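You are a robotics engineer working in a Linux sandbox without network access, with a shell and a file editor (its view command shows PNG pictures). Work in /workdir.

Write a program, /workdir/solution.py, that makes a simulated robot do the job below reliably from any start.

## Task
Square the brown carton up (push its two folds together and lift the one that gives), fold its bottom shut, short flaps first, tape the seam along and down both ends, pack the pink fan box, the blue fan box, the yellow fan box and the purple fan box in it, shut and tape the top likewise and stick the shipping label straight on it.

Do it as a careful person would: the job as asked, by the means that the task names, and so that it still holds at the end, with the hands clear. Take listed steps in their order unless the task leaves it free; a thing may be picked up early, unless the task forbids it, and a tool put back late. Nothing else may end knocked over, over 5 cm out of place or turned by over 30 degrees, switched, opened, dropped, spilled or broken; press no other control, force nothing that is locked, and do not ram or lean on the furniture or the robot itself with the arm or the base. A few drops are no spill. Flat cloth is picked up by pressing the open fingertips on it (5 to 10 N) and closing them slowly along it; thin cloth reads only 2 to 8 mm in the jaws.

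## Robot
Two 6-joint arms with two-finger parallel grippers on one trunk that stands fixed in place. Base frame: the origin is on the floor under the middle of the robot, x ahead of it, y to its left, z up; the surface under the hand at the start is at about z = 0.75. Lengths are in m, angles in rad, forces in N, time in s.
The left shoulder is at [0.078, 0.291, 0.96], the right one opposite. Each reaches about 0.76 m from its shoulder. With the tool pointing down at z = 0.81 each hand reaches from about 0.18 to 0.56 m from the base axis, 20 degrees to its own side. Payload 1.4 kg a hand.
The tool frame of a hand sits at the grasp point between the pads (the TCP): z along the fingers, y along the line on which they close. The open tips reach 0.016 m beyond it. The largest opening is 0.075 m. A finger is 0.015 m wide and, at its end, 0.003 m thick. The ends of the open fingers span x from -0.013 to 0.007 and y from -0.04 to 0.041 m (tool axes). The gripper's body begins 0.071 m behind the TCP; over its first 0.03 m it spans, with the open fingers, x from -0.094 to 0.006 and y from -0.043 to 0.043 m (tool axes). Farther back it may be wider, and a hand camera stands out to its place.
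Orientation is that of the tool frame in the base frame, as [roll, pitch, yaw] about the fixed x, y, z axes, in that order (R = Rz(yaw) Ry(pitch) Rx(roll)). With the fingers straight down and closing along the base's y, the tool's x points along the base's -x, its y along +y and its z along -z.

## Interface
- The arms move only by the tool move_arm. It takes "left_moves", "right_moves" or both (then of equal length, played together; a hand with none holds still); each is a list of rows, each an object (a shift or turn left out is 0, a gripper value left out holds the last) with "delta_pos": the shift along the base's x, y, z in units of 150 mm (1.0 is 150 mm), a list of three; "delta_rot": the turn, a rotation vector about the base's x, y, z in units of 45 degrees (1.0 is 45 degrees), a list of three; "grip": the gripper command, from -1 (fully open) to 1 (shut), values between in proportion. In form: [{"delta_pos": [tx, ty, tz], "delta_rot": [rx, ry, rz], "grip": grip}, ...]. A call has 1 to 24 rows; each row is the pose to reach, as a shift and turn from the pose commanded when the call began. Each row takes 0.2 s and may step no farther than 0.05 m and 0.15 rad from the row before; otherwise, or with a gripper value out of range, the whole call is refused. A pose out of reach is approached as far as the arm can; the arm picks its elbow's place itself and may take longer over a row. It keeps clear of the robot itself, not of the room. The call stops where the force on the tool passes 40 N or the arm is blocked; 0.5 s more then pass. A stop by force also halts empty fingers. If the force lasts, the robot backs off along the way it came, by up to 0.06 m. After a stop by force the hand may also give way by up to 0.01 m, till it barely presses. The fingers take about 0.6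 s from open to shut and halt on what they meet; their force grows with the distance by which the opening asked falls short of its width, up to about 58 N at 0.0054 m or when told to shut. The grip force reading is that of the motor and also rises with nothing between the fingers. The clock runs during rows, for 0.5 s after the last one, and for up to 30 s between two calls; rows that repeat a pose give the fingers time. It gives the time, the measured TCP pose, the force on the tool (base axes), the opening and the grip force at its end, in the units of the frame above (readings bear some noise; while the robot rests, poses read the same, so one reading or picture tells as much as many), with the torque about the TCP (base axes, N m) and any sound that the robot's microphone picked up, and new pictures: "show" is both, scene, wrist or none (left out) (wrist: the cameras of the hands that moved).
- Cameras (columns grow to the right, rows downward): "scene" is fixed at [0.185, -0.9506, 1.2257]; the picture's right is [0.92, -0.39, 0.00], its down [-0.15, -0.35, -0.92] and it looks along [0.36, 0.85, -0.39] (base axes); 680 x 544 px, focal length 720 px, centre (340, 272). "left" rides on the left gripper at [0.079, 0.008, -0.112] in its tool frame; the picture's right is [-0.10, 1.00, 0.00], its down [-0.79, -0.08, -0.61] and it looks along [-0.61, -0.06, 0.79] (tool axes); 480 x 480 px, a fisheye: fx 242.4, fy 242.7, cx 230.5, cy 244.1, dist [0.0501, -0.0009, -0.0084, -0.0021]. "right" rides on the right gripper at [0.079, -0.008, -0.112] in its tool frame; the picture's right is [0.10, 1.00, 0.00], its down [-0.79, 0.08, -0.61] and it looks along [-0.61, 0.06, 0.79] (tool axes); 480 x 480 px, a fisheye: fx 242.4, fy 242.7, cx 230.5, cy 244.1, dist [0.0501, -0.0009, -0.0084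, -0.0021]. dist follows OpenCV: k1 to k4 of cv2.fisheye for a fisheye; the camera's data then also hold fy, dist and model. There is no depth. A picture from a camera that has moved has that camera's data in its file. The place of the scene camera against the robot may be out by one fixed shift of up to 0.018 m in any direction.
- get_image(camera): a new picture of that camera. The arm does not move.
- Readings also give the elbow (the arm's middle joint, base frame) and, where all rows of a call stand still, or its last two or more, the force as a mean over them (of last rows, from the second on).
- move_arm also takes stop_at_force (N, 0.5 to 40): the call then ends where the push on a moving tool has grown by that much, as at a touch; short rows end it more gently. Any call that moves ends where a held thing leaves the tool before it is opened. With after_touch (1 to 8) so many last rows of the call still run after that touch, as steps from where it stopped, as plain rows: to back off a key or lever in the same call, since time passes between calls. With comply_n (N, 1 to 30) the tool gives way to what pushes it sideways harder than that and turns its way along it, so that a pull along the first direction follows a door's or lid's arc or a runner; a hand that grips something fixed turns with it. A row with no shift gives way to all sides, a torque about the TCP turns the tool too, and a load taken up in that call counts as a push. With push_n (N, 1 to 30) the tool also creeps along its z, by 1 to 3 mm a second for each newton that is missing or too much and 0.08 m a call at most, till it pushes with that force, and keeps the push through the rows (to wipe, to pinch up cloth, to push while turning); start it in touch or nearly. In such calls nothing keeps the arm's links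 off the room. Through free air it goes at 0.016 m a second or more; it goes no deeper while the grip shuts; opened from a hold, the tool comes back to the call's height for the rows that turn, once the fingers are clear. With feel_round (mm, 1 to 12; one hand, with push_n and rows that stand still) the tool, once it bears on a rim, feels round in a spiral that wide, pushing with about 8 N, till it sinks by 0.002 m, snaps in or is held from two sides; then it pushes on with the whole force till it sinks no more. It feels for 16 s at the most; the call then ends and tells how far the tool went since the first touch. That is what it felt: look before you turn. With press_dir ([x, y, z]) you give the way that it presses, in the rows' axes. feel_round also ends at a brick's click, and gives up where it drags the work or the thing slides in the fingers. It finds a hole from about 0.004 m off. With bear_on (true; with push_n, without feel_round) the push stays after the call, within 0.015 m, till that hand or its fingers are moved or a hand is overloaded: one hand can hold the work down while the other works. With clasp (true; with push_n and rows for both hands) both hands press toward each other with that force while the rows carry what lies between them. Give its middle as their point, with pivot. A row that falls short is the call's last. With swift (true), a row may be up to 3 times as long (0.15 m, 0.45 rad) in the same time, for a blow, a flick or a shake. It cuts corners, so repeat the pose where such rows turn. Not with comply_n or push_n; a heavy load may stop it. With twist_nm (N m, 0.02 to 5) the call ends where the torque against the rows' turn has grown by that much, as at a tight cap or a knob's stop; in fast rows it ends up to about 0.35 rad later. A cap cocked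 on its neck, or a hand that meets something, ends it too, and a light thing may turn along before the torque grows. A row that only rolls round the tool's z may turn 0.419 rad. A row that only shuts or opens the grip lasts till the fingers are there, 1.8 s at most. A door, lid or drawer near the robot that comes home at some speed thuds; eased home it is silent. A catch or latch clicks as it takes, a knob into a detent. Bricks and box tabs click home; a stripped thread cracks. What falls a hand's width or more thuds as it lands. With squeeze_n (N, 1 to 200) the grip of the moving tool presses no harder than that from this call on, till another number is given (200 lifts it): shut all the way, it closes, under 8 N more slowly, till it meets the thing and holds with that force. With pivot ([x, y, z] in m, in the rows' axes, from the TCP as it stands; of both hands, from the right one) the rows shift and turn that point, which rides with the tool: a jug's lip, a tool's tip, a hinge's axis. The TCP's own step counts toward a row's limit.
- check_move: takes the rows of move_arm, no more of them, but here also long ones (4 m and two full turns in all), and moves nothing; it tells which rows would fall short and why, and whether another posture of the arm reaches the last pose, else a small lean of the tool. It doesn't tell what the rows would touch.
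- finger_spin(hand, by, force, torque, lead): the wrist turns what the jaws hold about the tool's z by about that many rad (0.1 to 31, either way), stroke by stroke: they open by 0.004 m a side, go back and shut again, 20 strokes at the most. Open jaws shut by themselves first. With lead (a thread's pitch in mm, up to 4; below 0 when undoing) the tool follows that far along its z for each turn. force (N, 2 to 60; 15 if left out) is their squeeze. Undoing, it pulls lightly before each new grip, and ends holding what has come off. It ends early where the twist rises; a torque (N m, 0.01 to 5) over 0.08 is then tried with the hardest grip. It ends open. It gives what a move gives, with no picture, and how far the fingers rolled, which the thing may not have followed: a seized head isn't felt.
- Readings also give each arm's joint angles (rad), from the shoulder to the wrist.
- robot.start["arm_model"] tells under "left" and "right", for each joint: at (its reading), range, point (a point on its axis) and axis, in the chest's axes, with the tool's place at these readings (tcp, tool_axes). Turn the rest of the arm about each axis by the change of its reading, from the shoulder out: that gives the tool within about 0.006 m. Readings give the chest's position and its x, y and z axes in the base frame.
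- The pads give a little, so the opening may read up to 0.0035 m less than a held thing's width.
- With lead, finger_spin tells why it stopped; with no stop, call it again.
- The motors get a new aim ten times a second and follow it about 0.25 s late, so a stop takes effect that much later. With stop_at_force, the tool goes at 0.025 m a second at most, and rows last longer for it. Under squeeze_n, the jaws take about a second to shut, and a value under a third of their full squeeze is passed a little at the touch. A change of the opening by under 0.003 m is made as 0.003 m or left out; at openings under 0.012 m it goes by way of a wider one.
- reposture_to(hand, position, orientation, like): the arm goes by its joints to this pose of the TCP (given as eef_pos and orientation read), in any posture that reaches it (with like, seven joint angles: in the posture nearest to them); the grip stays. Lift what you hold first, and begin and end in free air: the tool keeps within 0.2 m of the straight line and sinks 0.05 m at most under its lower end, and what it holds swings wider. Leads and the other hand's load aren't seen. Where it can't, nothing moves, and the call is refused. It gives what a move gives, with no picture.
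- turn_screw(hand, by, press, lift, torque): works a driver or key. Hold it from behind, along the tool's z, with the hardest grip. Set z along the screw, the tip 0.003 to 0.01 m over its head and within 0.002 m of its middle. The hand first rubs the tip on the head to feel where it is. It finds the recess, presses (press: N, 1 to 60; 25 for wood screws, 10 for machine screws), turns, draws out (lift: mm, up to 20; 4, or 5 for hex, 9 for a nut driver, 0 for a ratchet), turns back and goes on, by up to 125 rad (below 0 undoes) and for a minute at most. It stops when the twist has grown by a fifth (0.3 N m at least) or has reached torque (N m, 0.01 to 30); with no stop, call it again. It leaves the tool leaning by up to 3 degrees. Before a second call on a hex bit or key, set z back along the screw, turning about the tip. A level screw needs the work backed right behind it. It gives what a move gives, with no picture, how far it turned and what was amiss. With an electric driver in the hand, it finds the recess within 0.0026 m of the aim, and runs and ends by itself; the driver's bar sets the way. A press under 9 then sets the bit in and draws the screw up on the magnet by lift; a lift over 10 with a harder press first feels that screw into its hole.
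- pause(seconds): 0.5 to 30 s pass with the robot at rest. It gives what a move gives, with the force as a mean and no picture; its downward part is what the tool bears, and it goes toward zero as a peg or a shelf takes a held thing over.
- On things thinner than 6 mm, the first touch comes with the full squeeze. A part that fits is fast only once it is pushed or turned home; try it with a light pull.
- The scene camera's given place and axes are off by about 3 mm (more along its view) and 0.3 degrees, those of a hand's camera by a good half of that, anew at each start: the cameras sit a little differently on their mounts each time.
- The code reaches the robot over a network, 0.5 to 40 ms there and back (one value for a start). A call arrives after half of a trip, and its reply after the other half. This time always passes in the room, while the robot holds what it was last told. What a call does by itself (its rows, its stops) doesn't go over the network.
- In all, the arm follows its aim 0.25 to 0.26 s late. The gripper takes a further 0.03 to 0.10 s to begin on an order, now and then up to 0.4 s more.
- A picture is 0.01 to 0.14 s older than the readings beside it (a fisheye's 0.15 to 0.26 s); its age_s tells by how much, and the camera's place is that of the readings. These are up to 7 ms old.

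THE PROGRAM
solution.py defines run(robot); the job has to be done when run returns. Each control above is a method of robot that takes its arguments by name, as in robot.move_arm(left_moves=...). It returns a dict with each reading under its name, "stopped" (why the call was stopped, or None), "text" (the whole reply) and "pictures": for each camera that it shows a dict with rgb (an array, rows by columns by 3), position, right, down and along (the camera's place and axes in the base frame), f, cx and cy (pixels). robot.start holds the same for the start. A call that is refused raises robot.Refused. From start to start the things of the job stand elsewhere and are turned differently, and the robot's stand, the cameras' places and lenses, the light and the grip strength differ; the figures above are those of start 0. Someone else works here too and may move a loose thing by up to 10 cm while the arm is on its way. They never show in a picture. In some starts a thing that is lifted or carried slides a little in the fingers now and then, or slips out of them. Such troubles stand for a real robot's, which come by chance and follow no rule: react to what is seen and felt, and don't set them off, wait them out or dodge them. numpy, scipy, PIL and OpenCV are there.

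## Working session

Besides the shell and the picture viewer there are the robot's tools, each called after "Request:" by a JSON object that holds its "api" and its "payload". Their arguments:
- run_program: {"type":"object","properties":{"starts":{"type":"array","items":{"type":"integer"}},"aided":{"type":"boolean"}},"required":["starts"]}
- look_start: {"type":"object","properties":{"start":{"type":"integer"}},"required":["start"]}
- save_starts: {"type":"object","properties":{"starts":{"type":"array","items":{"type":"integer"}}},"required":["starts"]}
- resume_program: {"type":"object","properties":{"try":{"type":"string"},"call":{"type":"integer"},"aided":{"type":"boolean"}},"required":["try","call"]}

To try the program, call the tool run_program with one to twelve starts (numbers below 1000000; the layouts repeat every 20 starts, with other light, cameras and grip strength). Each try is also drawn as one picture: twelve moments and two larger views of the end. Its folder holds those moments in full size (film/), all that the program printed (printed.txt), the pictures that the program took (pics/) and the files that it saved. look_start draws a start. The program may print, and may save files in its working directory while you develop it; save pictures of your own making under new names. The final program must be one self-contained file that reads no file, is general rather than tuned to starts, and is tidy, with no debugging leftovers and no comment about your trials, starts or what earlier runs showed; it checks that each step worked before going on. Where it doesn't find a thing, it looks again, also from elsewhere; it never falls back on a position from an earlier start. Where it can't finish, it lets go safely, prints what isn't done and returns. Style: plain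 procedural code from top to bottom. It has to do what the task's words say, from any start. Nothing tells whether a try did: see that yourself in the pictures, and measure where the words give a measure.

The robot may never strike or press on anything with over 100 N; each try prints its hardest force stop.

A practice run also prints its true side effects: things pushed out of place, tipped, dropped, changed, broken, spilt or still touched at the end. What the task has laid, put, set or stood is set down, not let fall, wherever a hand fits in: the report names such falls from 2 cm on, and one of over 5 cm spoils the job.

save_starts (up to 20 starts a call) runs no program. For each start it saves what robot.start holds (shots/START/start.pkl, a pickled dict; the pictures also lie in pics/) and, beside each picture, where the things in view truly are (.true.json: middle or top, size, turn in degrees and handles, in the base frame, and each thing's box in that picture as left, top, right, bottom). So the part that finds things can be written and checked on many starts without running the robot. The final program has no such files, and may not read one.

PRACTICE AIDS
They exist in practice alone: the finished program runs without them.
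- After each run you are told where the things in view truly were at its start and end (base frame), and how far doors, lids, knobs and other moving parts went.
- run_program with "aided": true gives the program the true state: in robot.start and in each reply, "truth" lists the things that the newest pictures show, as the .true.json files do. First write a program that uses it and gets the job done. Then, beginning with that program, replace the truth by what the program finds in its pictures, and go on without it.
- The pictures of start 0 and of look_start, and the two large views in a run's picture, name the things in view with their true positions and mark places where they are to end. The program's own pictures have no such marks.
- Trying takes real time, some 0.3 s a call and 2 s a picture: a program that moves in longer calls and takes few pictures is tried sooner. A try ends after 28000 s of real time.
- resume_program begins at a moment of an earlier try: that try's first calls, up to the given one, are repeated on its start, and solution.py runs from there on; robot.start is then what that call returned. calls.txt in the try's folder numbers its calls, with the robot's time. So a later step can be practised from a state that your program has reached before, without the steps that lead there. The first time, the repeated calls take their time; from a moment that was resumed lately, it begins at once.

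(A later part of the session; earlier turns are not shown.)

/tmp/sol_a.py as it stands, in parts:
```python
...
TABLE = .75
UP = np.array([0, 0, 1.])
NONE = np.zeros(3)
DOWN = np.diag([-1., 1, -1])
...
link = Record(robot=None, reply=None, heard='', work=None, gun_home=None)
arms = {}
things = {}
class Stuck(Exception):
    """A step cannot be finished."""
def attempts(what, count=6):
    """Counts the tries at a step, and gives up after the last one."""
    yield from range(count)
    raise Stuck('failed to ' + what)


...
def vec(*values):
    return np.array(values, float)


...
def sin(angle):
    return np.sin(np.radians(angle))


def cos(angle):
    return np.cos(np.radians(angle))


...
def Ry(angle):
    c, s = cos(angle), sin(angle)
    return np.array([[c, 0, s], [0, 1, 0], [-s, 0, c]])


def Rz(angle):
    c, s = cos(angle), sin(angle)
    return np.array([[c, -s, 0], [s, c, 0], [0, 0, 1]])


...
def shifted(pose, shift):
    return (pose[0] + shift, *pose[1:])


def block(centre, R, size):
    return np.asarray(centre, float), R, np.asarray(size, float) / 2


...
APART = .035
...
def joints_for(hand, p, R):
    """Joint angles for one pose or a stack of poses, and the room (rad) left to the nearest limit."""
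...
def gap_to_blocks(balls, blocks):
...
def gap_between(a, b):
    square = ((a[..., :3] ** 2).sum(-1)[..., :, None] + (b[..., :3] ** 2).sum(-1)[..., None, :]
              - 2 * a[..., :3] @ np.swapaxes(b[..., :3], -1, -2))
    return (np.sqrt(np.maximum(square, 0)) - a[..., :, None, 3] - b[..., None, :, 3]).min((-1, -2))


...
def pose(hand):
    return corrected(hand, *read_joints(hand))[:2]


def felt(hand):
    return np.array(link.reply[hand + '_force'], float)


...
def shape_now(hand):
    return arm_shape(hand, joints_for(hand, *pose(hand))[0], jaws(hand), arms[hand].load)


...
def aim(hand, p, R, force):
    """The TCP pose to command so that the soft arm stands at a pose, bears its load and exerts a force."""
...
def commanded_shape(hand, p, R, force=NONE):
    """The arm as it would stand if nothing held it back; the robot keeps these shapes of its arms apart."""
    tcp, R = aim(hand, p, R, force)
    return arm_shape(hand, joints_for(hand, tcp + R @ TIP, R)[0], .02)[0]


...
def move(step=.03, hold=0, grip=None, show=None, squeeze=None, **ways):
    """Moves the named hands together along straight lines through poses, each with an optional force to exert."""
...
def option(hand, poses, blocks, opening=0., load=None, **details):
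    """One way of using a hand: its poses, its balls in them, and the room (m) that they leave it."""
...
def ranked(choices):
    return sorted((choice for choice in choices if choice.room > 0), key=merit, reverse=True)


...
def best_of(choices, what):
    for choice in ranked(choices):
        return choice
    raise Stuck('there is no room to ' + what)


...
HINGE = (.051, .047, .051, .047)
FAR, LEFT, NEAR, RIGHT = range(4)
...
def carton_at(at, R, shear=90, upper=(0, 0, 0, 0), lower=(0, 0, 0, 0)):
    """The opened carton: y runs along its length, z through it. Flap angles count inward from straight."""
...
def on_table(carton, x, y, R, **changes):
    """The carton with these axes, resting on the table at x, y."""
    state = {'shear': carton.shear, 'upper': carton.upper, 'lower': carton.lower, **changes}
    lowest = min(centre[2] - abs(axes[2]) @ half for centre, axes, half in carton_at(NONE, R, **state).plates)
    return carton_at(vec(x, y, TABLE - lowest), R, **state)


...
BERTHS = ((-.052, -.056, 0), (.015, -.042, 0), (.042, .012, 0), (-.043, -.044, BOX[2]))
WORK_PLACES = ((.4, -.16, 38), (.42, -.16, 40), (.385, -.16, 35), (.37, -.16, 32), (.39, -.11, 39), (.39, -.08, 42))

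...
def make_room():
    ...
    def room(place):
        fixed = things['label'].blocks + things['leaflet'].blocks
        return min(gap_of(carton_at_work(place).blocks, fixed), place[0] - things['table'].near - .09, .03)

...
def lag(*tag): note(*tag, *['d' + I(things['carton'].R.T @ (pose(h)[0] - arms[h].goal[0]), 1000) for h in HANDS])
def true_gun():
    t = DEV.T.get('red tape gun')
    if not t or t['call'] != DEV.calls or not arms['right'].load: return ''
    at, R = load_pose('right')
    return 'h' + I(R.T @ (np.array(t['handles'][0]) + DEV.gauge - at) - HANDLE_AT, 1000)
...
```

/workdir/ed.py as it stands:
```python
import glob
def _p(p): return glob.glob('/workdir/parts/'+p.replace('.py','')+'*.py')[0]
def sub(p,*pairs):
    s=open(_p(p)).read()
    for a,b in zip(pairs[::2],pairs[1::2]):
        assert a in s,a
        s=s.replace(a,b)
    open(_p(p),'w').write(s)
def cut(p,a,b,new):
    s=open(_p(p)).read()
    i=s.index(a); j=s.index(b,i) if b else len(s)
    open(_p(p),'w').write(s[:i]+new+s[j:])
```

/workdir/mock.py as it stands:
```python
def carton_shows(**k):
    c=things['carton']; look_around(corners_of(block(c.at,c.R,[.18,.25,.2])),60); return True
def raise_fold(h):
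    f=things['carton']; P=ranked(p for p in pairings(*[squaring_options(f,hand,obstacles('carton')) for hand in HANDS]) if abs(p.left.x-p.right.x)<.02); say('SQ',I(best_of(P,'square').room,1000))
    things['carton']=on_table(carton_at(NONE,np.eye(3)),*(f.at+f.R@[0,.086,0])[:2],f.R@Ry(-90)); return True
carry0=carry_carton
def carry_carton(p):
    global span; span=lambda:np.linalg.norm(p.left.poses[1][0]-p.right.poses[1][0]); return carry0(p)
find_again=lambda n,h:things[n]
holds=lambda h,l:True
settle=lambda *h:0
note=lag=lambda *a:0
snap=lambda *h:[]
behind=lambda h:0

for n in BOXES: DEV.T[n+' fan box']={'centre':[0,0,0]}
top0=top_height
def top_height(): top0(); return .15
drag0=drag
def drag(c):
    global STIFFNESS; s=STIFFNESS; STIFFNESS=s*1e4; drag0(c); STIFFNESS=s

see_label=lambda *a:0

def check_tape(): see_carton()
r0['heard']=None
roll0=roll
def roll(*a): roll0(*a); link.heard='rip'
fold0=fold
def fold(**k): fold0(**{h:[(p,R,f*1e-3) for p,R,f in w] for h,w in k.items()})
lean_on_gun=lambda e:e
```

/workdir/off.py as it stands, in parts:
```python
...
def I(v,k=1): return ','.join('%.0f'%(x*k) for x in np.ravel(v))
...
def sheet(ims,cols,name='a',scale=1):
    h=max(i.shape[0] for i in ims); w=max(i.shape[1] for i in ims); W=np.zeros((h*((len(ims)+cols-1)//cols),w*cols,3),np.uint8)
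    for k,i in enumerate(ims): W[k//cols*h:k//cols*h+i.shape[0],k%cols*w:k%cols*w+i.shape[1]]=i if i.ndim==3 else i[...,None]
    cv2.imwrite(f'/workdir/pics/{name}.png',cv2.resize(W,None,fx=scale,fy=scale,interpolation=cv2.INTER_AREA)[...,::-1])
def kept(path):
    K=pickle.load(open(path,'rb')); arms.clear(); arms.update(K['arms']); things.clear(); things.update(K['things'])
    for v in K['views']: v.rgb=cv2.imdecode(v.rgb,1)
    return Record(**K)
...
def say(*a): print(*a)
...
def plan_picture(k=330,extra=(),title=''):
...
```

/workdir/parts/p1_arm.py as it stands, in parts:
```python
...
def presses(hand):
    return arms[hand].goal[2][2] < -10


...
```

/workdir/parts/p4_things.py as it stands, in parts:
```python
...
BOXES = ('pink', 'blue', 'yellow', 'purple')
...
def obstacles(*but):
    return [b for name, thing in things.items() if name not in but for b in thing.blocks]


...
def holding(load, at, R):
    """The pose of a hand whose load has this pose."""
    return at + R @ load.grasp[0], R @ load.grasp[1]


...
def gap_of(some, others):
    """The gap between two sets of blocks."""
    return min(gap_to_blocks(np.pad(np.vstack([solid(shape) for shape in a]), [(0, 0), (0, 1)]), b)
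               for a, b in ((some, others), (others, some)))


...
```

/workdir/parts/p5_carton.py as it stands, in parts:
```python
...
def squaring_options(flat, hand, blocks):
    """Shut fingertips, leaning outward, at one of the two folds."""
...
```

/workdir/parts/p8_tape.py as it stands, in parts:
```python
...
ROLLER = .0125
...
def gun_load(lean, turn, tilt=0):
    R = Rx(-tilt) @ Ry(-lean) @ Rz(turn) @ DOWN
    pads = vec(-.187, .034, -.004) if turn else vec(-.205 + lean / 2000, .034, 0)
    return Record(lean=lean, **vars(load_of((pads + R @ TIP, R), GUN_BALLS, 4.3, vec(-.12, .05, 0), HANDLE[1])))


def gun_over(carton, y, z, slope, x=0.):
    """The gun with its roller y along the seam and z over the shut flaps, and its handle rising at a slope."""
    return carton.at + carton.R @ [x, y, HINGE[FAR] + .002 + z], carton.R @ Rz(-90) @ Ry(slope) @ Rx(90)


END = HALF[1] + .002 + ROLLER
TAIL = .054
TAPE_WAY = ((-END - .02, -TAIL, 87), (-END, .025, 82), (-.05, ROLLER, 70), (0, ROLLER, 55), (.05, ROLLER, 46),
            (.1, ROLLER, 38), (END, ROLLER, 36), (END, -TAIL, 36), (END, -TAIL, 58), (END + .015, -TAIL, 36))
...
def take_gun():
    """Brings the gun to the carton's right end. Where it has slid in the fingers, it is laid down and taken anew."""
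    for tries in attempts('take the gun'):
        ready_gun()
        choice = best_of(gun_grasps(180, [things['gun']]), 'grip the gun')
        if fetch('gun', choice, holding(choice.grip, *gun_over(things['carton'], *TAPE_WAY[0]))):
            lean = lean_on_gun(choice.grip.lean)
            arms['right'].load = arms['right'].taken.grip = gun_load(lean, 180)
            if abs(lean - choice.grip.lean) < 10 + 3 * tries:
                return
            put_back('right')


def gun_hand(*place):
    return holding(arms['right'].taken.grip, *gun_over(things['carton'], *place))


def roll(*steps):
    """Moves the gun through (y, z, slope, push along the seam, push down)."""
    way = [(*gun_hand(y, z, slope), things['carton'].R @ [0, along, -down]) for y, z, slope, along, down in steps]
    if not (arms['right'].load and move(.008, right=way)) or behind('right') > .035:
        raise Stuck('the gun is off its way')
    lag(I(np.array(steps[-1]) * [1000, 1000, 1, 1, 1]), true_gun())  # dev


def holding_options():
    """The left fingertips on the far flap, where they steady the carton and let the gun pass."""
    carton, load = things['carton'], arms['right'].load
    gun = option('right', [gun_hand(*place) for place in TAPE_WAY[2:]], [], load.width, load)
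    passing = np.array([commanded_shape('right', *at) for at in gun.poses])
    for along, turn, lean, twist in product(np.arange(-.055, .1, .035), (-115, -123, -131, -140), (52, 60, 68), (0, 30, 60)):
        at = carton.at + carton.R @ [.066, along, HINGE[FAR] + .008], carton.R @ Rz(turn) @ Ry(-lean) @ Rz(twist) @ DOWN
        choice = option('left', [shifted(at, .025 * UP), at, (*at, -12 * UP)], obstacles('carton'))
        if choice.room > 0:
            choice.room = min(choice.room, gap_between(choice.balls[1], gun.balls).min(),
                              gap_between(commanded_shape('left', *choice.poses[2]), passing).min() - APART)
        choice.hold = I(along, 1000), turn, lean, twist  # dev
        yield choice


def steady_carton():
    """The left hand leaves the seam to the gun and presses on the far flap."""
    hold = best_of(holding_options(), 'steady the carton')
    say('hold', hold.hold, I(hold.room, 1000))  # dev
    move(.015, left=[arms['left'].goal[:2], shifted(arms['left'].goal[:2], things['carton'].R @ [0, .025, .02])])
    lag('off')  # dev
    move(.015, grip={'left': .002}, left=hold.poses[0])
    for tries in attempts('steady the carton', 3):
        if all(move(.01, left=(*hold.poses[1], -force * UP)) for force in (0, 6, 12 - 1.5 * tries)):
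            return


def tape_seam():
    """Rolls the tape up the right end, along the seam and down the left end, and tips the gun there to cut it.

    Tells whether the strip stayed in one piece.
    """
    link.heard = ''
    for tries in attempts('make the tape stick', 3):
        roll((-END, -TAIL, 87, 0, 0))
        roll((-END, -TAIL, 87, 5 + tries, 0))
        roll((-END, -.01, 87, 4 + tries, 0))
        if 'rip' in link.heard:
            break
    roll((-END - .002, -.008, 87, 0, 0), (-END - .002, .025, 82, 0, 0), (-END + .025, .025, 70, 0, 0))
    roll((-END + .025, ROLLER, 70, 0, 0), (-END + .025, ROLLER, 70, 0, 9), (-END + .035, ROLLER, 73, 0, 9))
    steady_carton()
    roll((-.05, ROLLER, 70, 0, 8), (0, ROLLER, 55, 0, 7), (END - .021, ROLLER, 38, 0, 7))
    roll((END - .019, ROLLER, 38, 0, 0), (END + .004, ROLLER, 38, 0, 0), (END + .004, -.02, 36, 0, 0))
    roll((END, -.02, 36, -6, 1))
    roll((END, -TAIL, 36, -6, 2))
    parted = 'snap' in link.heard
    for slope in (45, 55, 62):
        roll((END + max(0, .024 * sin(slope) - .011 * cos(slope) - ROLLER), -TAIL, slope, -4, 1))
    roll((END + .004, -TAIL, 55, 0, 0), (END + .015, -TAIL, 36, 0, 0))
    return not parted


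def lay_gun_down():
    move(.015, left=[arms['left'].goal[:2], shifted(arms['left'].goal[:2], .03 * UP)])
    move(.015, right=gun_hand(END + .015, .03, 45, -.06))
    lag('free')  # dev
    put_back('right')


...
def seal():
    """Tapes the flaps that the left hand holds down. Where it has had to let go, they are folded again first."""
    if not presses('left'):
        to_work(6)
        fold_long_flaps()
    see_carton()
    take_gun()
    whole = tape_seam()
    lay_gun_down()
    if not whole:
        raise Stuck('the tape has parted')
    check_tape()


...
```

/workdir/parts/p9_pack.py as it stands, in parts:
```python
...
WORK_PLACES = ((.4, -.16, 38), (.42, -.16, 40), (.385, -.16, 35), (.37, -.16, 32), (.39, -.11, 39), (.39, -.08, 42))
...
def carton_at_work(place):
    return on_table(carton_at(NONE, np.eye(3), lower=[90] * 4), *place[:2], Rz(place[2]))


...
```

```bash
cd /workdir; cat > e5.py <<'E'
from off import *
import off
off.MOST_GIVE=1
def holding_options():
    carton, load = things['carton'], arms['right'].load
    gun = option('right', [gun_hand(*place) for place in TAPE_WAY[2:]], [], load.width, load)
    passing = np.array([commanded_shape('right', *at) for at in gun.poses])
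    for along, turn, lean, twist in product((-.02,.015,.05), (-123, -131, -140,-150,-160), (44,52, 60, 68), (0, 30, 60)):
        at = carton.at + carton.R @ [.066, along, HINGE[FAR] + .008], carton.R @ Rz(turn) @ Ry(-lean) @ Rz(twist) @ DOWN
        choice = option('left', [shifted(at, .025 * UP), at, (*at, -12 * UP)], obstacles('carton'))
        if choice.room > 0:
            choice.room = min(choice.room, gap_between(choice.balls[1], gun.balls).min(),
                              gap_between(commanded_shape('left', *choice.poses[2]), passing).min() - APART)
        choice.hold = I(along, 1000), turn, lean, twist  # dev
        yield choice
for f in sorted(glob.glob('runs/06[89]*/k*inhand.pkl'))[::3]+glob.glob('runs/069_start154/k*inhand.pkl'):
    K=kept(f); c=things['carton']; 
    o={}
    for h in ranked(holding_options()):
        lagg=np.linalg.norm(aim('left',*h.poses[2])[0]-aim('left',*h.poses[1],NONE)[0])
        if h.room>.008: o.setdefault(h.hold[0],[]).append((int(lagg*1000),int(h.room*1000),h.hold))
    print(f[14:23],I(c.at[:2],1000),int(c.angle),' '.join('%d/%d:%s'%(a,b,','.join(map(str,h))) for a,b,h in [min(o[k]) for k in sorted(o,key=int)]))
E
python3 e5.py; grep -h -A1 " hold (" runs/06[4-9]*/dev.txt | grep -o "hold ('[-0-9]*'" | sort | uniq -c
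```

```text
127/k0217 396,-160 35 93/8:-20,-131,60,30 82/8:15,-123,44,60 71/9:50,-131,44,30
127/k0898 426,-188 39 105/31:-20,-131,68,60 92/26:15,-140,68,60 77/10:50,-140,44,30
128/k0745 408,-167 37 93/9:-20,-140,68,60 82/13:15,-140,44,0 71/15:50,-150,44,0
133/k0239 397,-160 37 91/11:-20,-140,68,30 82/8:15,-140,60,60 71/9:50,-150,52,0
134/k0647 424,-166 42 96/12:-20,-140,60,30 84/9:15,-150,52,0 69/8:50,-150,44,30
137/k0218 392,-169 37 92/14:-20,-140,68,30 83/12:15,-140,60,60 72/12:50,-150,52,0
139/k0274 386,-161 38 89/16:-20,-140,68,60 77/8:15,-140,52,30 67/19:50,-140,44,30
120/k0365 402,-161 37 93/9:-20,-140,68,30 84/17:15,-140,60,30 74/13:50,-140,44,0
121/k0317 402,-139 36 81/13:15,-140,68,60 75/9:50,-150,68,0
121/k0965 402,-163 39 91/29:-20,-140,68,60 78/12:15,-140,44,30 67/16:50,-150,44,30
123/k0673 391,-86 45 67/8:-20,-160,44,0 60/22:15,-160,44,30 54/28:50,-160,44,30
124/k0240 393,-157 40 90/24:-20,-140,68,60 81/12:15,-131,44,60 68/13:50,-150,44,0
126/k0645 403,-163 40 94/11:-20,-140,60,60 82/15:15,-140,44,30 69/9:50,-160,44,0
129/k0743 403,-165 40 92/9:-20,-140,60,60 80/13:15,-140,44,30 69/18:50,-150,44,30
131/k0270 392,-161 36 91/11:-20,-140,68,30 82/9:15,-123,44,30 71/10:50,-150,52,0
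147/k0217 399,-160 34 94/9:-20,-131,68,60 85/9:15,-140,68,60 77/13:50,-140,60,60
154/k0221 406,-152 44 90/9:-20,-140,60,60 78/14:15,-140,44,0 68/15:50,-150,44,0
154/k0422 405,-140 44 87/8:-20,-131,44,0 76/15:15,-150,52,0 63/10:50,-150,44,30
154/k0221 406,-152 44 90/9:-20,-140,60,60 78/14:15,-140,44,0 68/15:50,-150,44,0
154/k0313 407,-144 43 89/13:-20,-140,60,30 77/13:15,-140,44,0 66/15:50,-150,44,0
     39 hold ('-20'
     14 hold ('-55'
      9 hold ('15'
      9 hold ('50'
     17 hold ('85'
```

```bash
cd /workdir; cat > e5.py <<'E'
from off import *
def zone(place):
    return [block(vec(*place[:2],TABLE)+Rz(place[2])@[0,-.15,0],Rz(place[2]),[.058,.05,.3])]
for s in range(20):
    load(s); fixed=things['label'].blocks+things['leaflet'].blocks
    print(s,I(things['label'].place*[1000,1000,1]),'near',I(things['table'].near,1000),' | '.join(I([gap_of(carton_at_work(p).blocks,fixed),p[0]-things['table'].near-.09,gap_of(zone(p),fixed)],1000) for p in WORK_PLACES+((.38,-.06,41),)))
E
python3 e5.py | awk '{ok=0; split($0,a,"|"); n=split(a[1],b,","); if (b[n]+0<60) print}'; cat scan.sh; sed -n 1,60p dry.py 2>/dev/null | head -5; ls *.py
```

```text
1 576,-333,0 near 160 54,150,5 | 42,170,-8 | 60,135,13 | 64,120,31 | 74,140,49 | 72,140,71 | 83,130,93
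2 590,-280,7 near 190 19,120,2 | 9,140,-11 | 26,105,24 | 36,90,47 | 66,110,20 | 91,110,40 | 112,100,61
3 536,-252,-1 near 160 -12,150,-27 | -8,170,-30 | -20,135,-18 | -6,120,-5 | 12,140,-23 | 35,140,-15 | 57,130,6
6 617,-326,6 near 165 19,145,30 | 1,165,16 | 36,130,48 | 54,115,69 | 15,135,53 | 16,135,25 | 28,125,32
16 596,-373,25 near 160 -1,150,21 | -17,170,0 | 15,135,42 | 32,120,63 | 12,140,31 | 14,140,28 | 26,130,30
19 576,-382,0 near 160 66,150,42 | 45,170,29 | 83,135,50 | 101,120,61 | 76,140,87 | 74,140,83 | 85,130,95
#!/bin/bash
export SOL=/tmp/sol_a.py OMP_NUM_THREADS=1 OPENBLAS_NUM_THREADS=1
python3 dry.py "$(cat mock.py)" $1 > /tmp/dry_$1.txt 2>&1
echo $1 $(grep -h "SQ\|work " /tmp/dry_$1.txt | cut -d' ' -f2-) drags $(grep -c drag /tmp/dry_$1.txt) clasps $(grep clasp /tmp/dry_$1.txt | cut -d' ' -f3) $(tail -2 /tmp/dry_$1.txt | sed 's/FAIL Stuck there is no//; s/:[0-9]*//g; s/best_of//'| cut -c1-130)
"""dry.py: runs solution.py on a mock robot that follows its commands exactly"""
import sys,pickle,os
import tempfile,glob,shutil; D=tempfile.mkdtemp('_start0'); os.chdir(D); open('dev.txt','w')
exec(compile(open(os.environ.get('SOL','/workdir/solution.py')).read(),'solution.py','exec'))
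if len(sys.argv)>2: RESUME=glob.glob('/workdir/runs/03[67]_start'+sys.argv[2])[0].split('/')[-1]; FIRST=1
dry.py
e1.py
e2.py
e3.py
e4.py
e5.py
e6.py
ed.py
ends.py
last.py
lat.py
lay.py
lg.py
mk.py
mock.py
mont.py
off.py
ov.py
sc.py
solution.py
t1.py
t10.py
t11.py
t12.py
t13.py
t14.py
t2.py
t3.py
t4.py
t5.py
t6.py
t7.py
t8.py
t9.py
t_kin.py
tp.py
v.py
x1.py
```

```bash
cd /workdir; python3 - <<'E'
import sys; sys.path.insert(0,'/workdir')
from ed import *
cut('p8_tape','def roll(*steps):','def lay_gun_down','''def roll(*steps):
    """Moves the gun through (y, z, slope, push along the seam, push down)."""
    way = [(*gun_hand(y, z, slope), things['carton'].R @ [0, along, -down]) for y, z, slope, along, down in steps]
    if arms['right'].load:
        move(.008, right=way)
    if not arms['right'].load or np.linalg.norm(pose('right')[0] - way[-1][0]) > .035:
        raise Stuck('the gun is off its way')
    lag(I(np.array(steps[-1]) * [1000, 1000, 1, 1, 1]), true_gun())  # dev


def roll_on_end(side, slope, start, stop):
    """Rolls up or down an end wall, again and harder unless tape is heard to come off the roll."""
    for tries in attempts('make the tape stick', 3):
        push = -side * (5.5 + tries)
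        roll((side * END, start, slope, 0, 0))
        roll((side * END, start, slope, push, 0))
        link.heard = ''
        roll((side * END, stop, slope, push, .5 + side))
        if 'rip' in link.heard:
            return


def holding_options():
    """The left fingertips on the far flap, where they steady the carton and let the gun pass, and the arm is stiff."""
    carton, load = things['carton'], arms['right'].load
    gun = option('right', [gun_hand(*place) for place in TAPE_WAY[2:]], [], load.width, load)
    passing = np.array([commanded_shape('right', *at) for at in gun.poses])
    for along, turn, lean, twist in product((.01, .03, .055, .085), (-123, -131, -140, -150), (44, 52, 60, 68), (0, 30, 60)):
        at = carton.at + carton.R @ [.066, along, HINGE[FAR] + .008], carton.R @ Rz(turn) @ Ry(-lean) @ Rz(twist) @ DOWN
        choice = option('left', [shifted(at, .025 * UP), at, (*at, -12 * UP)], obstacles('carton'))
        if choice.room > 0:
            choice.room = min(choice.room, gap_between(choice.balls[1], gun.balls).min(),
                              gap_between(commanded_shape('left', *choice.poses[2]), passing).min() - APART)
            give = np.linalg.norm(aim('left', *choice.poses[2])[0] - aim('left', *at, NONE)[0])
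            choice.bonus = -2 * max(give - .085, 0) - .6 * along
            choice.hold = I(along, 1000), turn, lean, twist, I(give, 1000)  # dev
            yield choice


def steady_carton():
    """The left hand leaves the seam to the gun and presses on the far flap."""
    hold = best_of(holding_options(), 'steady the carton')
    say('hold', hold.hold, I(hold.room, 1000))  # dev
    move(.015, left=[arms['left'].goal[:2], shifted(arms['left'].goal[:2], things['carton'].R @ [0, .025, .02])])
    lag('off')  # dev
    move(.015, grip={'left': .002}, left=hold.poses[0])
    for tries in attempts('steady the carton', 3):
        if all(move(.01, left=(*hold.poses[1], -force * UP)) for force in (0, 6, 12 - 2 * tries)):
            return


def tape_seam():
    """Rolls the tape up the right end, along the seam and down the left end, and tips the gun there to cut it."""
    roll((*TAPE_WAY[0], 0, 0))
    roll_on_end(-1, 87, -TAIL, -.012)
    roll((-END - .002, -.008, 87, 0, 0), (-END - .002, .025, 82, 0, 0), (-END + .025, .025, 70, 0, 0),
         (-END + .025, ROLLER, 70, 0, 0), (-END + .025, ROLLER, 70, 0, 3))
    roll((-END + .025, ROLLER, 70, 0, 9), (-END + .035, ROLLER, 73, 0, 9))
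    steady_carton()
    roll((-.05, ROLLER, 70, 0, 8), (0, ROLLER, 55, 0, 7), (END - .021, ROLLER, 38, 0, 7))
    roll((END - .019, ROLLER, 38, 0, 0), (END + .004, ROLLER, 38, 0, 0), (END + .004, -.02, 36, 0, 0))
    roll_on_end(1, 36, -.02, -TAIL)
    for slope in (45, 55, 62):
        roll((END + max(0, .024 * sin(slope) - .011 * cos(slope) - ROLLER), -TAIL, slope, -4, 1))
    roll((END + .004, -TAIL, 55, 0, 0), (*TAPE_WAY[-1], 0, 0))


''')
sub('p8_tape',"TAIL = .054","TAIL = .052","TAPE_WAY = ((-END - .02, -TAIL, 87), (-END, .025, 82),","TAPE_WAY = ((-END - .008, -TAIL, 87), (-END - .02, .025, 85),",
"gun_over(things['carton'], *TAPE_WAY[0])","gun_over(things['carton'], *TAPE_WAY[1])",
"""    whole = tape_seam()
    lay_gun_down()
    if not whole:
        raise Stuck('the tape has parted')
""","""    tape_seam()
    lay_gun_down()
""")
sub('p1_arm',"return arms[hand].goal[2][2] < -10","return arms[hand].goal[2][2] < -7.5")
E
grep -n "def cut" -A6 ed.py; grep -n "def lay_gun_down" parts/*.py; cat > e5.py <<'E'
from off import *
def zone(place):
    return [block(vec(*place[:2],TABLE)+Rz(place[2])@[0,-.15,0],Rz(place[2]),[.058,.05,.3])]
load(3); fixed=things['label'].blocks+things['leaflet'].blocks
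for x,y in ((.39,-.08),(.38,-.06),(.37,-.07),(.36,-.09),(.35,-.12),(.35,-.15),(.39,-.04),(.37,-.04)):
    o=[]
    for yaw in (28,32,36,40,44,48):
        p=(x,y,yaw); r=[]
        for top in (0,1):
            c=on_table(carton_at(NONE,np.eye(3),lower=[90*top]*4),x,y,Rz(yaw))
            for lean in (14,20):
                ld=gun_load(lean,180); P=[holding(ld,*gun_over(c,*w)) for w in TAPE_WAY]
                r.append(joints_for('right',np.array([a for a,b in P]),np.array([b for a,b in P]))[1].min())
        o.append('%d:%s/%s'%(yaw,I([gap_of(carton_at_work(p).blocks,fixed),gap_of(zone(p),fixed)],1000),I(min(r),100)))
    print(x,y,*o)
E
python3 e5.py
```

```text
9:def cut(p,a,b,new):
10-    s=open(_p(p)).read()
11-    i=s.index(a); j=s.index(b,i) if b else len(s)
12-    open(_p(p),'w').write(s[:i]+new+s[j:])
parts/p8_tape.py:162:def lay_gun_down():
0.39 -0.08 28:28,-12/31 32:31,-15/34 36:34,-15/37 40:35,-13/40 44:34,-15/44 48:32,-15/47
0.38 -0.06 28:51,7/29 32:54,8/32 36:56,5/35 40:57,6/38 44:55,6/42 48:52,6/45
0.37 -0.07 28:47,3/28 32:51,4/31 36:54,5/33 40:56,5/36 44:55,4/39 48:53,4/42
0.36 -0.09 28:34,12/26 32:39,5/29 36:43,-4/31 40:47,-4/34 44:48,-3/37 48:47,-4/39
0.35 -0.12 28:19,21/25 32:20,13/27 36:25,3/29 40:30,1/31 44:33,-7/33 48:35,-11/35
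0.35 -0.15 28:0,21/25 32:-2,13/27 36:3,2/28 40:8,-0/30 44:11,-7/32 48:15,-12/32
0.39 -0.04 28:64,13/31 32:60,14/34 36:57,15/37 40:54,15/41 44:52,14/44 48:51,14/48
0.37 -0.04 28:73,29/28 32:76,26/31 36:77,27/34 40:74,28/37 44:72,28/40 48:71,27/43
```

```bash
cd /workdir; python3 - <<'E'
import sys; sys.path.insert(0,'/workdir')
from ed import *
sub('p9_pack',"(.39, -.11, 39), (.39, -.08, 42))","(.39, -.11, 39), (.39, -.08, 42), (.38, -.05, 41))",
"""        return min(gap_of(carton_at_work(place).blocks, fixed), place[0] - things['table'].near - .09, .03)""",
"""        carton = carton_at_work(place)
        gun = block(carton.at - .14 * carton.R[:, 1], carton.R, [.04, .05, .2])
        return min(gap_of(carton.blocks + [gun], fixed), place[0] - things['table'].near - .09, .03)""")
E
./mk.py 14; cp solution.py /tmp/sol_a.py; (echo 1 3 | xargs -P2 -n1 ./scan.sh); grep -h "hold\|TROUB" /tmp/dry_1.txt /tmp/dry_3.txt; grep -n "^def squaring_options" -A75 parts/p5_carton.py | cut -d- -f2-; W=170 ./f.sh 069_start156 '== 1' | head -20
```

```text
3 work 38,-5,41 12,90,48,-44,-29 SQ 7 drags 0 clasps 9 28 #269 END t=565
1 work 37,-16,32 -16,6,116,70,21 SQ 11 drags 0 clasps 32 30 #256 END t=533
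#145 TROUBLE the gun is off its way seal:1862 tape_seam:1810 roll:28 roll:1763
#193 TROUBLE the gun is off its way seal:1862 tape_seam:1810 roll:28 roll:1763
#241 TROUBLE the gun is off its way seal:1862 tape_seam:1810 roll:28 roll:1763
#158 TROUBLE the gun is off its way seal:1862 tape_seam:1810 roll:28 roll:1763
#206 TROUBLE the gun is off its way seal:1862 tape_seam:1810 roll:28 roll:1763
#254 TROUBLE the gun is off its way seal:1862 tape_seam:1810 roll:28 roll:1763
83:def squaring_options(flat, hand, blocks):
    """Shut fingertips, leaning outward, at one of the two folds."""
    s = SIDE[hand]
    for x, lean, pitch in product((0, -.015, .015, -.03, .03), (30, 26), (15, 5, 25, 35)):
        R = flat.R @ Rx(-s * lean) @ Ry(-pitch) @ DOWN
        poses = [(flat.at + flat.R @ [x, s * (FLAT[1] / 2 + out), z], R) for out, z in ((.008, .05), (.008, 0), (-.01, 0))]
        if hand == 'right':
            poses += [raising_pose(poses[1][0] + flat.R @ [0, .18, 0], flat.R, R, angle) for angle in (45, 90, 135)]
        yield option(hand, poses, blocks, x=x, bonus=(lean - 30) / 1000 - abs(x) / 8 - abs(pitch - 15) / 3000)


def raising_pose(hinge, C, R, angle):
    """The right fingertips while the wall that they lift stands at this angle; they slip under its edge on the way."""
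    under = np.interp(angle, [25, 55], [0, .02])
    slope = max(angle, 60)
    return hinge + C @ [0, -.172 * cos(angle) + under * cos(slope), .172 * sin(angle) - under * sin(slope)], R


def span():
    return np.linalg.norm(pose('left')[0] - pose('right')[0])


def raise_fold(height):
    """Pushes the two folds together, with the right fingertips at this height, and lifts the fold that gives."""
    flat = things['carton']
    C = flat.R
    pairs = pairings(*[squaring_options(flat, hand, obstacles('carton')) for hand in HANDS])
    plan = best_of([pair for pair in pairs if abs(pair.left.x - pair.right.x) < .02], 'push the folds')
    for choice in (plan.left, plan.right):
        travel(choice.hand, choice.poses[0], opening=.002)
    settle(*HANDS)
    seen, match = find_flat(snap(*HANDS), [flat.place])
    say('hover', I((seen.place - flat.place) * [1000, 1000, 1]), '%.2f' % match)  # dev
    if match > .5 and np.linalg.norm(seen.at - flat.at) > .02:
        return False
    left, right = plan.left.poses[1], plan.right.poses[1]
    move(.01, left=shifted(left, .01 * UP), right=shifted(right, .01 * UP))
    move(.002, left=shifted(left, -.005 * UP), right=shifted(right, -.005 * UP))
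    ground = {hand: pose(hand)[0][2] - TABLE for hand in HANDS}
    note('touch', I(list(ground.values()), 1000), plan.left.x, plan.right.x, I(plan.room, 1000))  # dev
    left, right = shifted(left, ground['left'] * UP), shifted(right, (ground['right'] + height) * UP)
    for _ in range(4):
        move(.01, left=left, right=right)
        move(.004, left=shifted(left, C @ [0, -.012, 0]), right=shifted(right, C @ [0, .018, 0]))
        miss = right[0][2] - pose('right')[0][2]
        note('miss', I(miss, 1e4), I(span(), 1000))  # dev
        if abs(miss) < .001:
            break
        arms['right'].trim = arms['right'].trim + miss * UP
    left, right = [(pose(hand)[0], R) for hand, (_, R) in zip(HANDS, (left, right))]
    hinge = right[0] + C @ [0, .172, -.006]

    def push(angle, force):
        along = force * C @ unit([0, .244 + .172 * cos(angle), -.172 * sin(angle)])
        move(.01, left=(*left, along * [-1, -1, .3] - 2 * UP), right=(*raising_pose(hinge, C, right[1], angle), along))
        note(angle, force, I(span(), 1000), I(C.T @ (pose('left')[0] - left[0]), 1000), I(C.T @ (pose('right')[0] - arms['right'].goal[0]), 1000))  # dev
        return np.linalg.norm(felt('right')) > force / 2

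    gives = False
    if push(2, 5) and push(3, 10):
        width = span()
        for force in (12, 15, 18, 21):
            if not push(32, force):
                break
            gives = span() < width - .009
            if gives:
                break
    if gives:
        for angle, force in ((45, 6), (60, 2), (75, 1), (92, 0)):
            push(angle, force)
    else:
        push(32, 0)
    move(left=shifted(left, C @ [0, .02, 0] - .07 * left[1][:, 2]))
    move(left=shifted(arms['left'].goal, C @ [0, .1, .03]))
    if gives:
        move(.015, right=[raising_pose(hinge, C, right[1], angle) for angle in (105, 120, OVERBEND)])
#49 == 1 make_room t=130
#49 work 37,-16,32 70,50,-11,76,-8
#54 again gun 1 0.90 -2,1,-1
#59 pick gun -1,0,-0 -0,-0,-0 51
#63 down gun 199,-553,-7 1,-2,3 -1,-0,-4
#67 again gun 1 0.89 7,-3,-0
#67 == 2 square_up t=152
#71 hover 1,5,-1 0.89
#73 touch 24,4 -0.03 -0.015 9 C 384,-115,757 y-6/1 up90
#75 miss 27 409 C 385,-108,756 y-5/1 up90
#77 miss 3 407 C 386,-108,757 y-5/1 up90
#78 2 5 374 -7,-16,4 -10,17,5 C 384,-92,760 y-6/0 up90
#79 32 0 387 -6,2,-7 -3,0,-1 C 386,-90,757 y-6/1 up90
#92 hover 1,5,0 0.88
#94 touch 46,8 -0.03 -0.015 5 C 388,-99,758 y-8/3 up90
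#96 miss 22 422 C 389,-94,758 y-9/3 up90
#98 miss 8 413 C 391,-86,756 y-9/1 up90
#99 2 5 382 -8,-15,3 -5,16,8 C 390,-77,757 y-9/1 up90
#100 32 0 394 -9,4,-9 2,-2,-1 C 390,-77,757 y-9/1 up90
#107 TROUBLE there is no room to push the folds square_up:1342 raise_fold:1281
```

```bash
cd /workdir; rm -f pics/a.png; grep -n "behind\|def roll" -A2 mock.py | head -20; sed -n '/^def square_up/,/^def /p' parts/p5_carton.py; cat > e5.py <<'E'
from off import *
D=load('069_start156',2); flat=things['carton']; print(flat.place, D.gauge)
L=pickle.load(open('runs/069_start156/log.pkl','rb')); T={}
for r in L[:73]:
    for t in r.get('truth',[]): T[t['name']]=t
for n in BOXES: print(n,things[n].place,[ (t['centre'],t.get('yaw',t.get('turn'))) for k,t in T.items() if k.startswith(n)])
for c in ranked(squaring_options(flat,'left',obstacles('carton')))[:3]:
    print(c.x,c.room,{n:I(gap_to_blocks(c.balls,t.blocks).min(),1000) for n,t in things.items()})
for k in (71,72,93):
  link.reply=L[k]; B=shape_now('left'); print(k+1,I(pose('left')[0],1000),felt('left'),{n:I(gap_to_blocks(B,t.blocks).min(),1000) for n,t in things.items()})
sheet([plan_picture(500)],1)
E
python3 e5.py
```

```text
14:behind=lambda h:0
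15-
16-for n in BOXES: DEV.T[n+' fan box']={'centre':[0,0,0]}
--
28:def roll(*a): roll0(*a); link.heard='rip'
29-fold0=fold
30-def fold(**k): fold0(**{h:[(p,R,f*1e-3) for p,R,f in w] for h,w in k.items()})
def square_up():
    for tries in attempts('square the carton'):
        flat = things['carton']
        if opened() or raise_fold((.005, .003, .007)[tries % 3]) and carton_shows(shears=True):
            return
        things['carton'] = find_flat(look_around(corners_of(flat.blocks[0]), 60), [flat.place])[0]
[ 0.372 -0.113 -5.02 ] [0. 0. 0.]
pink [0.221 0.122 6.055] [([0.234, 0.123, 0.77], 5.0), ([0.498, -0.786, 0.804], -180.0)]
blue [ 0.267  0.211 10.354] [([0.281, 0.212, 0.77], 10.0)]
yellow [ 0.457  0.163 -4.369] [([0.417, 0.134, 0.77], -5.0)]
purple [ 0.498  0.244 -6.677] [([0.513, 0.243, 0.77], -8.0), ([0.498, -0.862, 0.804], -180.0)]
-0.03 0.008741849473345806 {'leaflet': '176', 'table': '754', 'pink': '14', 'blue': '18', 'yellow': '9', 'purple': '62', 'carton': '-8', 'label': '451', 'gun': '577'}
-0.03 0.0109234043261238 {'leaflet': '177', 'table': '754', 'pink': '17', 'blue': '23', 'yellow': '11', 'purple': '69', 'carton': '-8', 'label': '451', 'gun': '577'}
0 0.0032783663090683243 {'leaflet': '132', 'table': '750', 'pink': '37', 'blue': '43', 'yellow': '3', 'purple': '57', 'carton': '-8', 'label': '429', 'gun': '578'}
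72 370,91,776 [-1.9  0.3  6.9] {'leaflet': '179', 'table': '757', 'pink': '32', 'blue': '37', 'yellow': '25', 'purple': '77', 'carton': '10', 'label': '450', 'gun': '582'}
73 376,82,774 [-1.5 -1.  10.3] {'leaflet': '174', 'table': '748', 'pink': '23', 'blue': '32', 'yellow': '25', 'purple': '75', 'carton': '7', 'label': '440', 'gun': '574'}
94 411,106,796 [-0.3 -0.1 11.8] {'leaflet': '158', 'table': '772', 'pink': '28', 'blue': '23', 'yellow': '17', 'purple': '69', 'carton': '32', 'label': '448', 'gun': '602'}
```

View /workdir/pics/a.png

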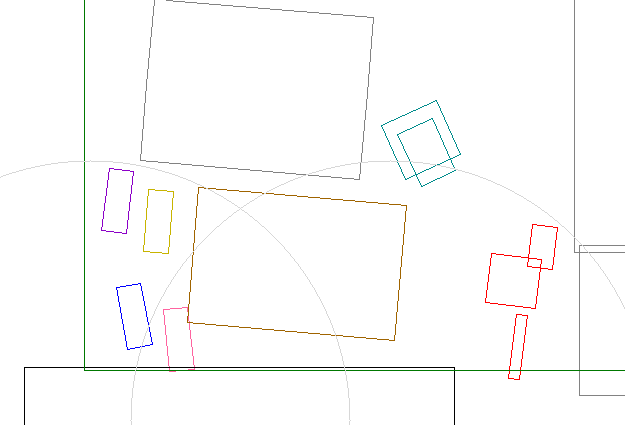

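```bash
cd /workdir; sed -n 1,186p parts/p9_pack.py; sed -n '/^def look(/,/^def [a-z]*_[b-z]/p' parts/p*.py | head -70; grep -h " touch " runs/06*/dev.txt | cut -d' ' -f3 | tr '\n' ' '
```

```text
# ---------------------------------------------------------------- the fan boxes

BOX_BALLS = np.array([(x, y, 0, .02) for x in (-.045, -.015, .015, .045) for y in (-.008, .008)])
BERTHS = ((-.052, -.056, 0), (.015, -.042, 0), (.042, .012, 0), (-.043, -.044, BOX[2]))
WORK_PLACES = ((.4, -.16, 38), (.42, -.16, 40), (.385, -.16, 35), (.37, -.16, 32), (.39, -.11, 39), (.39, -.08, 42), (.38, -.05, 41))


def box_load(lean, turn):
    return load_of((Rz(turn) @ [-.014, 0, .006], Rz(turn) @ Ry(-lean) @ DOWN), BOX_BALLS, .5, NONE, BOX[1])


BOX_GRIPS = [(hand, box_load(lean, turn)) for hand, lean, turn in product(HANDS, (0, 15, 30, 45), (0, 180))]


def box_spots(blocks, rate=lambda box: .012):
    """The free spots for a box, each with the room that a function gives it."""
    spots = []
    for x, y, angle in product(np.arange(.22, .6, .025), np.arange(-.1, .45, .025), range(0, 180, 30)):
        spot = box_at(x, y, angle)
        room = room_for(spot, blocks + [shifted(FIXED[0], -.05 * UP)]) - .01
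        if room > 0:
            room = min(room, rate(spot))
            spots += [Record(**vars(box_at(x, y, angle + turn)), room=room, bonus=(y - x) / 50) for turn in (0, 180)]
    return spots


def box_grasps(box, blocks):
    return ranked(grasp_option(hand, load, [box], blocks, AROUND_BOX) for hand, load in BOX_GRIPS)


def moving_options(name, spots, later=()):
    """Ways to take a box to one of these spots, best to one where some later blocks leave room to grip it again."""
    blocks, options = obstacles(name), []
    for spot, grasp in product(ranked(spots), box_grasps(things[name], blocks)):
        choice = grasp_option(grasp.hand, grasp.grip, [things[name], spot], blocks, AROUND_BOX)
        if choice.room > 0:
            choice.name, choice.room = name, min(choice.room, spot.room) - .004
            choice.bonus = spot.bonus - .02 * (gap_to_blocks(choice.balls[2:], later).min() < .015)
        options += ranked([choice])
        if len(options) > 200:
            break
    return options


def dragging_options(name):
    """Fingertips on a box's top that draw it toward the free room on the left."""
    box, blocks = things[name], obstacles(name)
    for swerve, length in product((0, -25, 25, -50, 50), (.08, .04)):
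        pull = length * Rz(heading(vec(.28, .23, 0) - box.at) + swerve)[:, 0]
        tip = box.at + BOX[2] / 2 * UP - box.R[:, 1] * (box.R[:, 1] @ unit(pull)) * .008
        free = min(room_for(box_at(*box.place + pull * share), blocks) for share in (.5, 1))
        for hand, turn, lean, twist in product(HANDS, (0, -45, 45), (30, 38), (0, -60, 60, -105, 105)) if free > 0 else ():
            R = Rz(heading(box.at - SHOULDER[hand]) + turn) @ Ry(-lean) @ Rz(twist) @ DOWN
            choice = option(hand, [(p, R) for p in (tip + .03 * UP, tip, tip + pull, tip + pull + .03 * UP)], blocks,
                            name=name, bonus=length * cos(swerve) / 4, way=unit(pull))
            choice.room = min(choice.room, free)
            yield choice


def drag(choice):
    name, hand, (above, start, end, off) = choice.name, choice.hand, choice.poses
    before = things[name]
    rest(OTHER[hand])
    travel(hand, above, opening=.002)
    settle(hand)
    if np.linalg.norm(find_again(name, hand).at - before.at) < .01:
        force = 2.5 * choice.way - 5 * UP
        for goal in (start, (*start, -5 * UP), (*start, force), (*end, force)):
            move(.006, **{hand: goal})
        say('drag', name, I(choice.room, 1000), I(end[0] - start[0], 1000), I(pose(hand)[0] - end[0], 1000))  # dev
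        things[name] = box_at(*before.place + (pose(hand)[0] - start[0]) * [1, 1, 0])
        move(.015, **{hand: [pose(hand), off]})
        find_again(name, hand)


def move_box(choice):
    rest(OTHER[choice.hand])
    relocate(choice.name, choice)


def shift_box(name, spots):
    """Takes a box to one of these spots. If it cannot be gripped, it is drawn nearer or a neighbour makes way."""
    options = moving_options(name, spots)
    drags = [] if options else ranked(dragging_options(name))
    if drags:
        drag(drags[0])
    else:
        zone = [block(things[name].at, things[name].R, BOX + .16)]
        for other in () if options else BOXES[BOXES.index(name) + 1:]:
            if gap_of(things[other].blocks, zone) < 0:
                options += moving_options(other, box_spots(obstacles(other) + zone))
        move_box(best_of(options, 'reach the %s box' % name))


def splay_near_flap():
    """Bends the near flap out of the way of the hand's camera, while the left hand holds the carton by the far flap."""
    carton, blocks = things['carton'], obstacles('carton')
    centre, axes, _ = carton.plates[4 + 2 * FAR]
    pinches = []
    for along, pitch in product((.02, .04, .06), (-25, -35, -45)):
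        at = centre + axes[:, 1] * along, axes @ Rx(pitch) @ Rz(-90) @ DOWN
        pinches.append(option('left', [shifted(at, .06 * UP)] + [at] * 8, blocks, .04, bonus=-along / 10,
                              hold=(along, pitch),  # dev
                              ))
    pulls = [folding_option('right', NEAR, -108, along, (lean, 0), (pitch, pitch), twist, blocks)
             for along, lean, pitch, twist in product((-.02, 0, .02), (8, 0), (0, -15, -30), (180, 150, 120))]
    plan = best_of(pairings(pinches, pulls), 'open the carton wide')
    reach_flaps(plan.left, plan.right)
    set_jaws(squeeze=30, left=0)
    move(.01, left=(*plan.left.poses[1], -6 * UP))
    fold(right=plan.right.poses[2:])
    leave_flaps(plan.right)
    set_flaps({NEAR: -57})
    move(.01, left=plan.left.poses[1])
    set_jaws(left=.04)
    move(.02, left=plan.left.poses[0])
    see_carton(flaps=(FAR, NEAR))


def packing_grips(name, box):
    return [grasp_option('right', box_load(5, turn), [box], obstacles(name), AROUND_BOX) for turn in (0, 180)]


def box_inside(y, z):
    """A box at y along the carton and z over its floor."""
    carton = things['carton']
    return box_at(*(carton.at + carton.R @ [-.005, y, 0])[:2], carton.angle, TABLE + .008 + BOX[2] / 2 + z)


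def inside(y, z):
    box = box_inside(y, z)
    return holding(box_load(5, 0), box.at, box.R)


def in_carton(box):
    return (abs((box.at - things['carton'].at) @ things['carton'].R) < HALF).all()


def stow(name, first, last, floor):
    """Lowers a box into the carton at one place along it, and slides it on to another, pushing its neighbours along."""
    move(.015, right=inside(first, floor + .008))
    settle('right')
    if not still_holds('right'):
        return False
    move(.006, right=[inside(last, floor + .008), inside(last, floor - .003)])
    lag('in')  # dev
    release('right', box_inside(last, floor), BOX[1] + .007)
    move(.015, right=[inside(last, floor + .03), inside(first, .135)])
    return in_carton(find_again(name, 'right'))


def pack(name, berth):
    """Packs a box with the right hand, after it has been moved to where that hand can take it."""
    def rate(box):
        return max(choice.room for choice in packing_grips(name, box))

    for tries in attempts('pack the %s box' % name, 12):
        handy = rate(things[name]) > .003
        if in_carton(things[name]) and (tries > 6 or not handy):
            break
        if not handy:
            shift_box(name, box_spots(obstacles(name), rate))
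            continue
        rest('left')
        if fetch(name, ranked(packing_grips(name, things[name]))[0], inside(berth[0], .135)) and stow(name, *berth):
            break
    del things[name]


def close_up_row():
    """Pushes the boxes on the floor together, which leaves room to crease the left flap."""
    travel('right', inside(.05, .135), opening=.002)
    move(.015, right=inside(.07, .03))
    move(.008, right=[inside(.07, 0), inside(.038, 0), inside(.06, .01)])
    move(.015, right=inside(.04, .135))


def pack_boxes():
    for name, berth in zip(BOXES, BERTHS):
        if name in things:
            pack(name, berth)
            if name == BOXES[-2]:
                close_up_row()

def look(hand, points, earlier=(), steepness=45, front=NONE):
    """Takes a free hand to where its camera sees the points well, from another side than the earlier views."""
    q = np.random.default_rng(len(earlier)).uniform(LOW + [1.2, .6, .7, .15, .2, .15], HIGH - [1.2, .7, .15, .15, .2, .15],
                                                    (30000, 6))
    q[0] = here = joints_for(hand, *arms[hand].goal[:2])[0]
    q[1::2] = here + (q[1::2] - here) * .4
    marks = arm_shape(hand, q, 0, Record(balls=np.c_[LENS[hand] + np.eye(4, 3), np.zeros(4)]))[:, :4, :3]
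    lens, axes = marks[:, 3], marks[:, :3] - marks[:, 3:]
    sight = points - lens[:, None]
    local = unit(sight @ axes.transpose(0, 2, 1))
    down, across = np.degrees(np.arctan2(-local[..., 0], local[..., 2])), np.degrees(np.arcsin(local[..., 1]))
    shown = (np.hypot(down - 37, across) < 53) & ((down < 29) | (abs(across) > down / 2 + 12))
    toward = points.mean(0) - lens
    score = (3 * shown.mean(1) - 3 * abs(np.linalg.norm(toward, axis=1) - .3) - np.linalg.norm((q - here) * SWEEP, axis=1)
             - abs(np.degrees(np.arcsin(-unit(toward)[:, 2])) - steepness) / 40 - 2 * unit(toward) @ front)
    for view in earlier:
        score += np.minimum(np.linalg.norm(unit(toward) - unit(points.mean(0) - view.at), axis=1), 1)
    order = np.argsort(-score)[:500]
    balls, neighbour = arm_shape(hand, q[order], jaws(hand), arms[hand].load or BETWEEN_FINGERS), shape_now(OTHER[hand])
    room = np.min([gap_to_blocks(balls, obstacles() + [TABLE_TOP]), gap_between(balls, neighbour) - .025,
                   gap_to_robot(balls)], axis=0)
    order = order[room > .02][:60]
    for n in order:
        way = lens[n] + np.linspace(.2, .9, 8)[:, None] * sight[n, :, None]
        score[n] -= 2 * (gap_between(np.pad(way, [(0, 0), (0, 0), (0, 1)]), neighbour) < .005).mean()
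    for n in order[np.argsort(-score[order])]:
        goal = hand_at(hand, q[n])[:2]
        if np.allclose(joints_for(hand, *goal)[0], q[n]) and joints_for(hand, *goal)[1] > .05:
            travel(hand, goal)
            return snap(hand)
    return []


def look_around(points, steepness, earlier=()):
    views = list(earlier)
    for hand in HANDS:
        views += look(OTHER[hand] if presses(hand) else hand, points, views, steepness)
    return views


def corners_of(shape):
3,6 3,4 4,3 5,3 4,3 3,4 3,3 5,6 4,5 3,4 4,3 4,3 3,4 3,2 5,4 5,3 4,4 4,1 5,2 4,6 4,3 6,3 5,3 6,3 4,5 4,3 4,5 4,3 4,3 5,4 6,5 3,1 4,4 4,4 6,3 4,3 4,3 4,3 5,4 5,3 3,4 4,4 3,3 3,3 4,4 4,4 4,4 5,3 24,4 46,8 
```

```bash
cd /workdir; cat > e5.py <<'E'
from off import *
K=kept(sorted(f for f in glob.glob('runs/069_start124/k07*') if int(f.split('/k')[1][:4])<=761)[-1]); print(K.call)
L=pickle.load(open('runs/069_start124/log.pkl','rb'))
for k in (759,760,762):
    link.reply=L[k]; B=shape_now('right'); print(I(gap_between(B,shape_now('left')),1000),I(gap_between(B,commanded_shape('left',*arms['left'].goal)),1000))
E
python3 e5.py; grep -n "shape_now" parts/p*.py | cut -c1-170; cat mock.py
```

```text
760
85 77
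48 38
47 38
parts/p1_arm.py:171:def shape_now(hand):
parts/p1_arm.py:318:    neighbour = shape_now(OTHER[hand])
parts/p2_cam.py:21:                  balls=np.vstack([shape_now(h)[0] for h in HANDS]))
parts/p3_see.py:163:    balls, neighbour = arm_shape(hand, q[order], jaws(hand), arms[hand].load or BETWEEN_FINGERS), shape_now(OTHER[hand])
def carton_shows(**k):
    c=things['carton']; look_around(corners_of(block(c.at,c.R,[.18,.25,.2])),60); return True
def raise_fold(h):
    f=things['carton']; P=ranked(p for p in pairings(*[squaring_options(f,hand,obstacles('carton')) for hand in HANDS]) if abs(p.left.x-p.right.x)<.02); say('SQ',I(best_of(P,'square').room,1000))
    things['carton']=on_table(carton_at(NONE,np.eye(3)),*(f.at+f.R@[0,.086,0])[:2],f.R@Ry(-90)); return True
carry0=carry_carton
def carry_carton(p):
    global span; span=lambda:np.linalg.norm(p.left.poses[1][0]-p.right.poses[1][0]); return carry0(p)
find_again=lambda n,h:things[n]
holds=lambda h,l:True
settle=lambda *h:0
note=lag=lambda *a:0
snap=lambda *h:[]
behind=lambda h:0

for n in BOXES: DEV.T[n+' fan box']={'centre':[0,0,0]}
top0=top_height
def top_height(): top0(); return .15
drag0=drag
def drag(c):
    global STIFFNESS; s=STIFFNESS; STIFFNESS=s*1e4; drag0(c); STIFFNESS=s

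see_label=lambda *a:0

def check_tape(): see_carton()
r0['heard']=None
roll0=roll
def roll(*a): roll0(*a); link.heard='rip'
fold0=fold
def fold(**k): fold0(**{h:[(p,R,f*1e-3) for p,R,f in w] for h,w in k.items()})
lean_on_gun=lambda e:e
```

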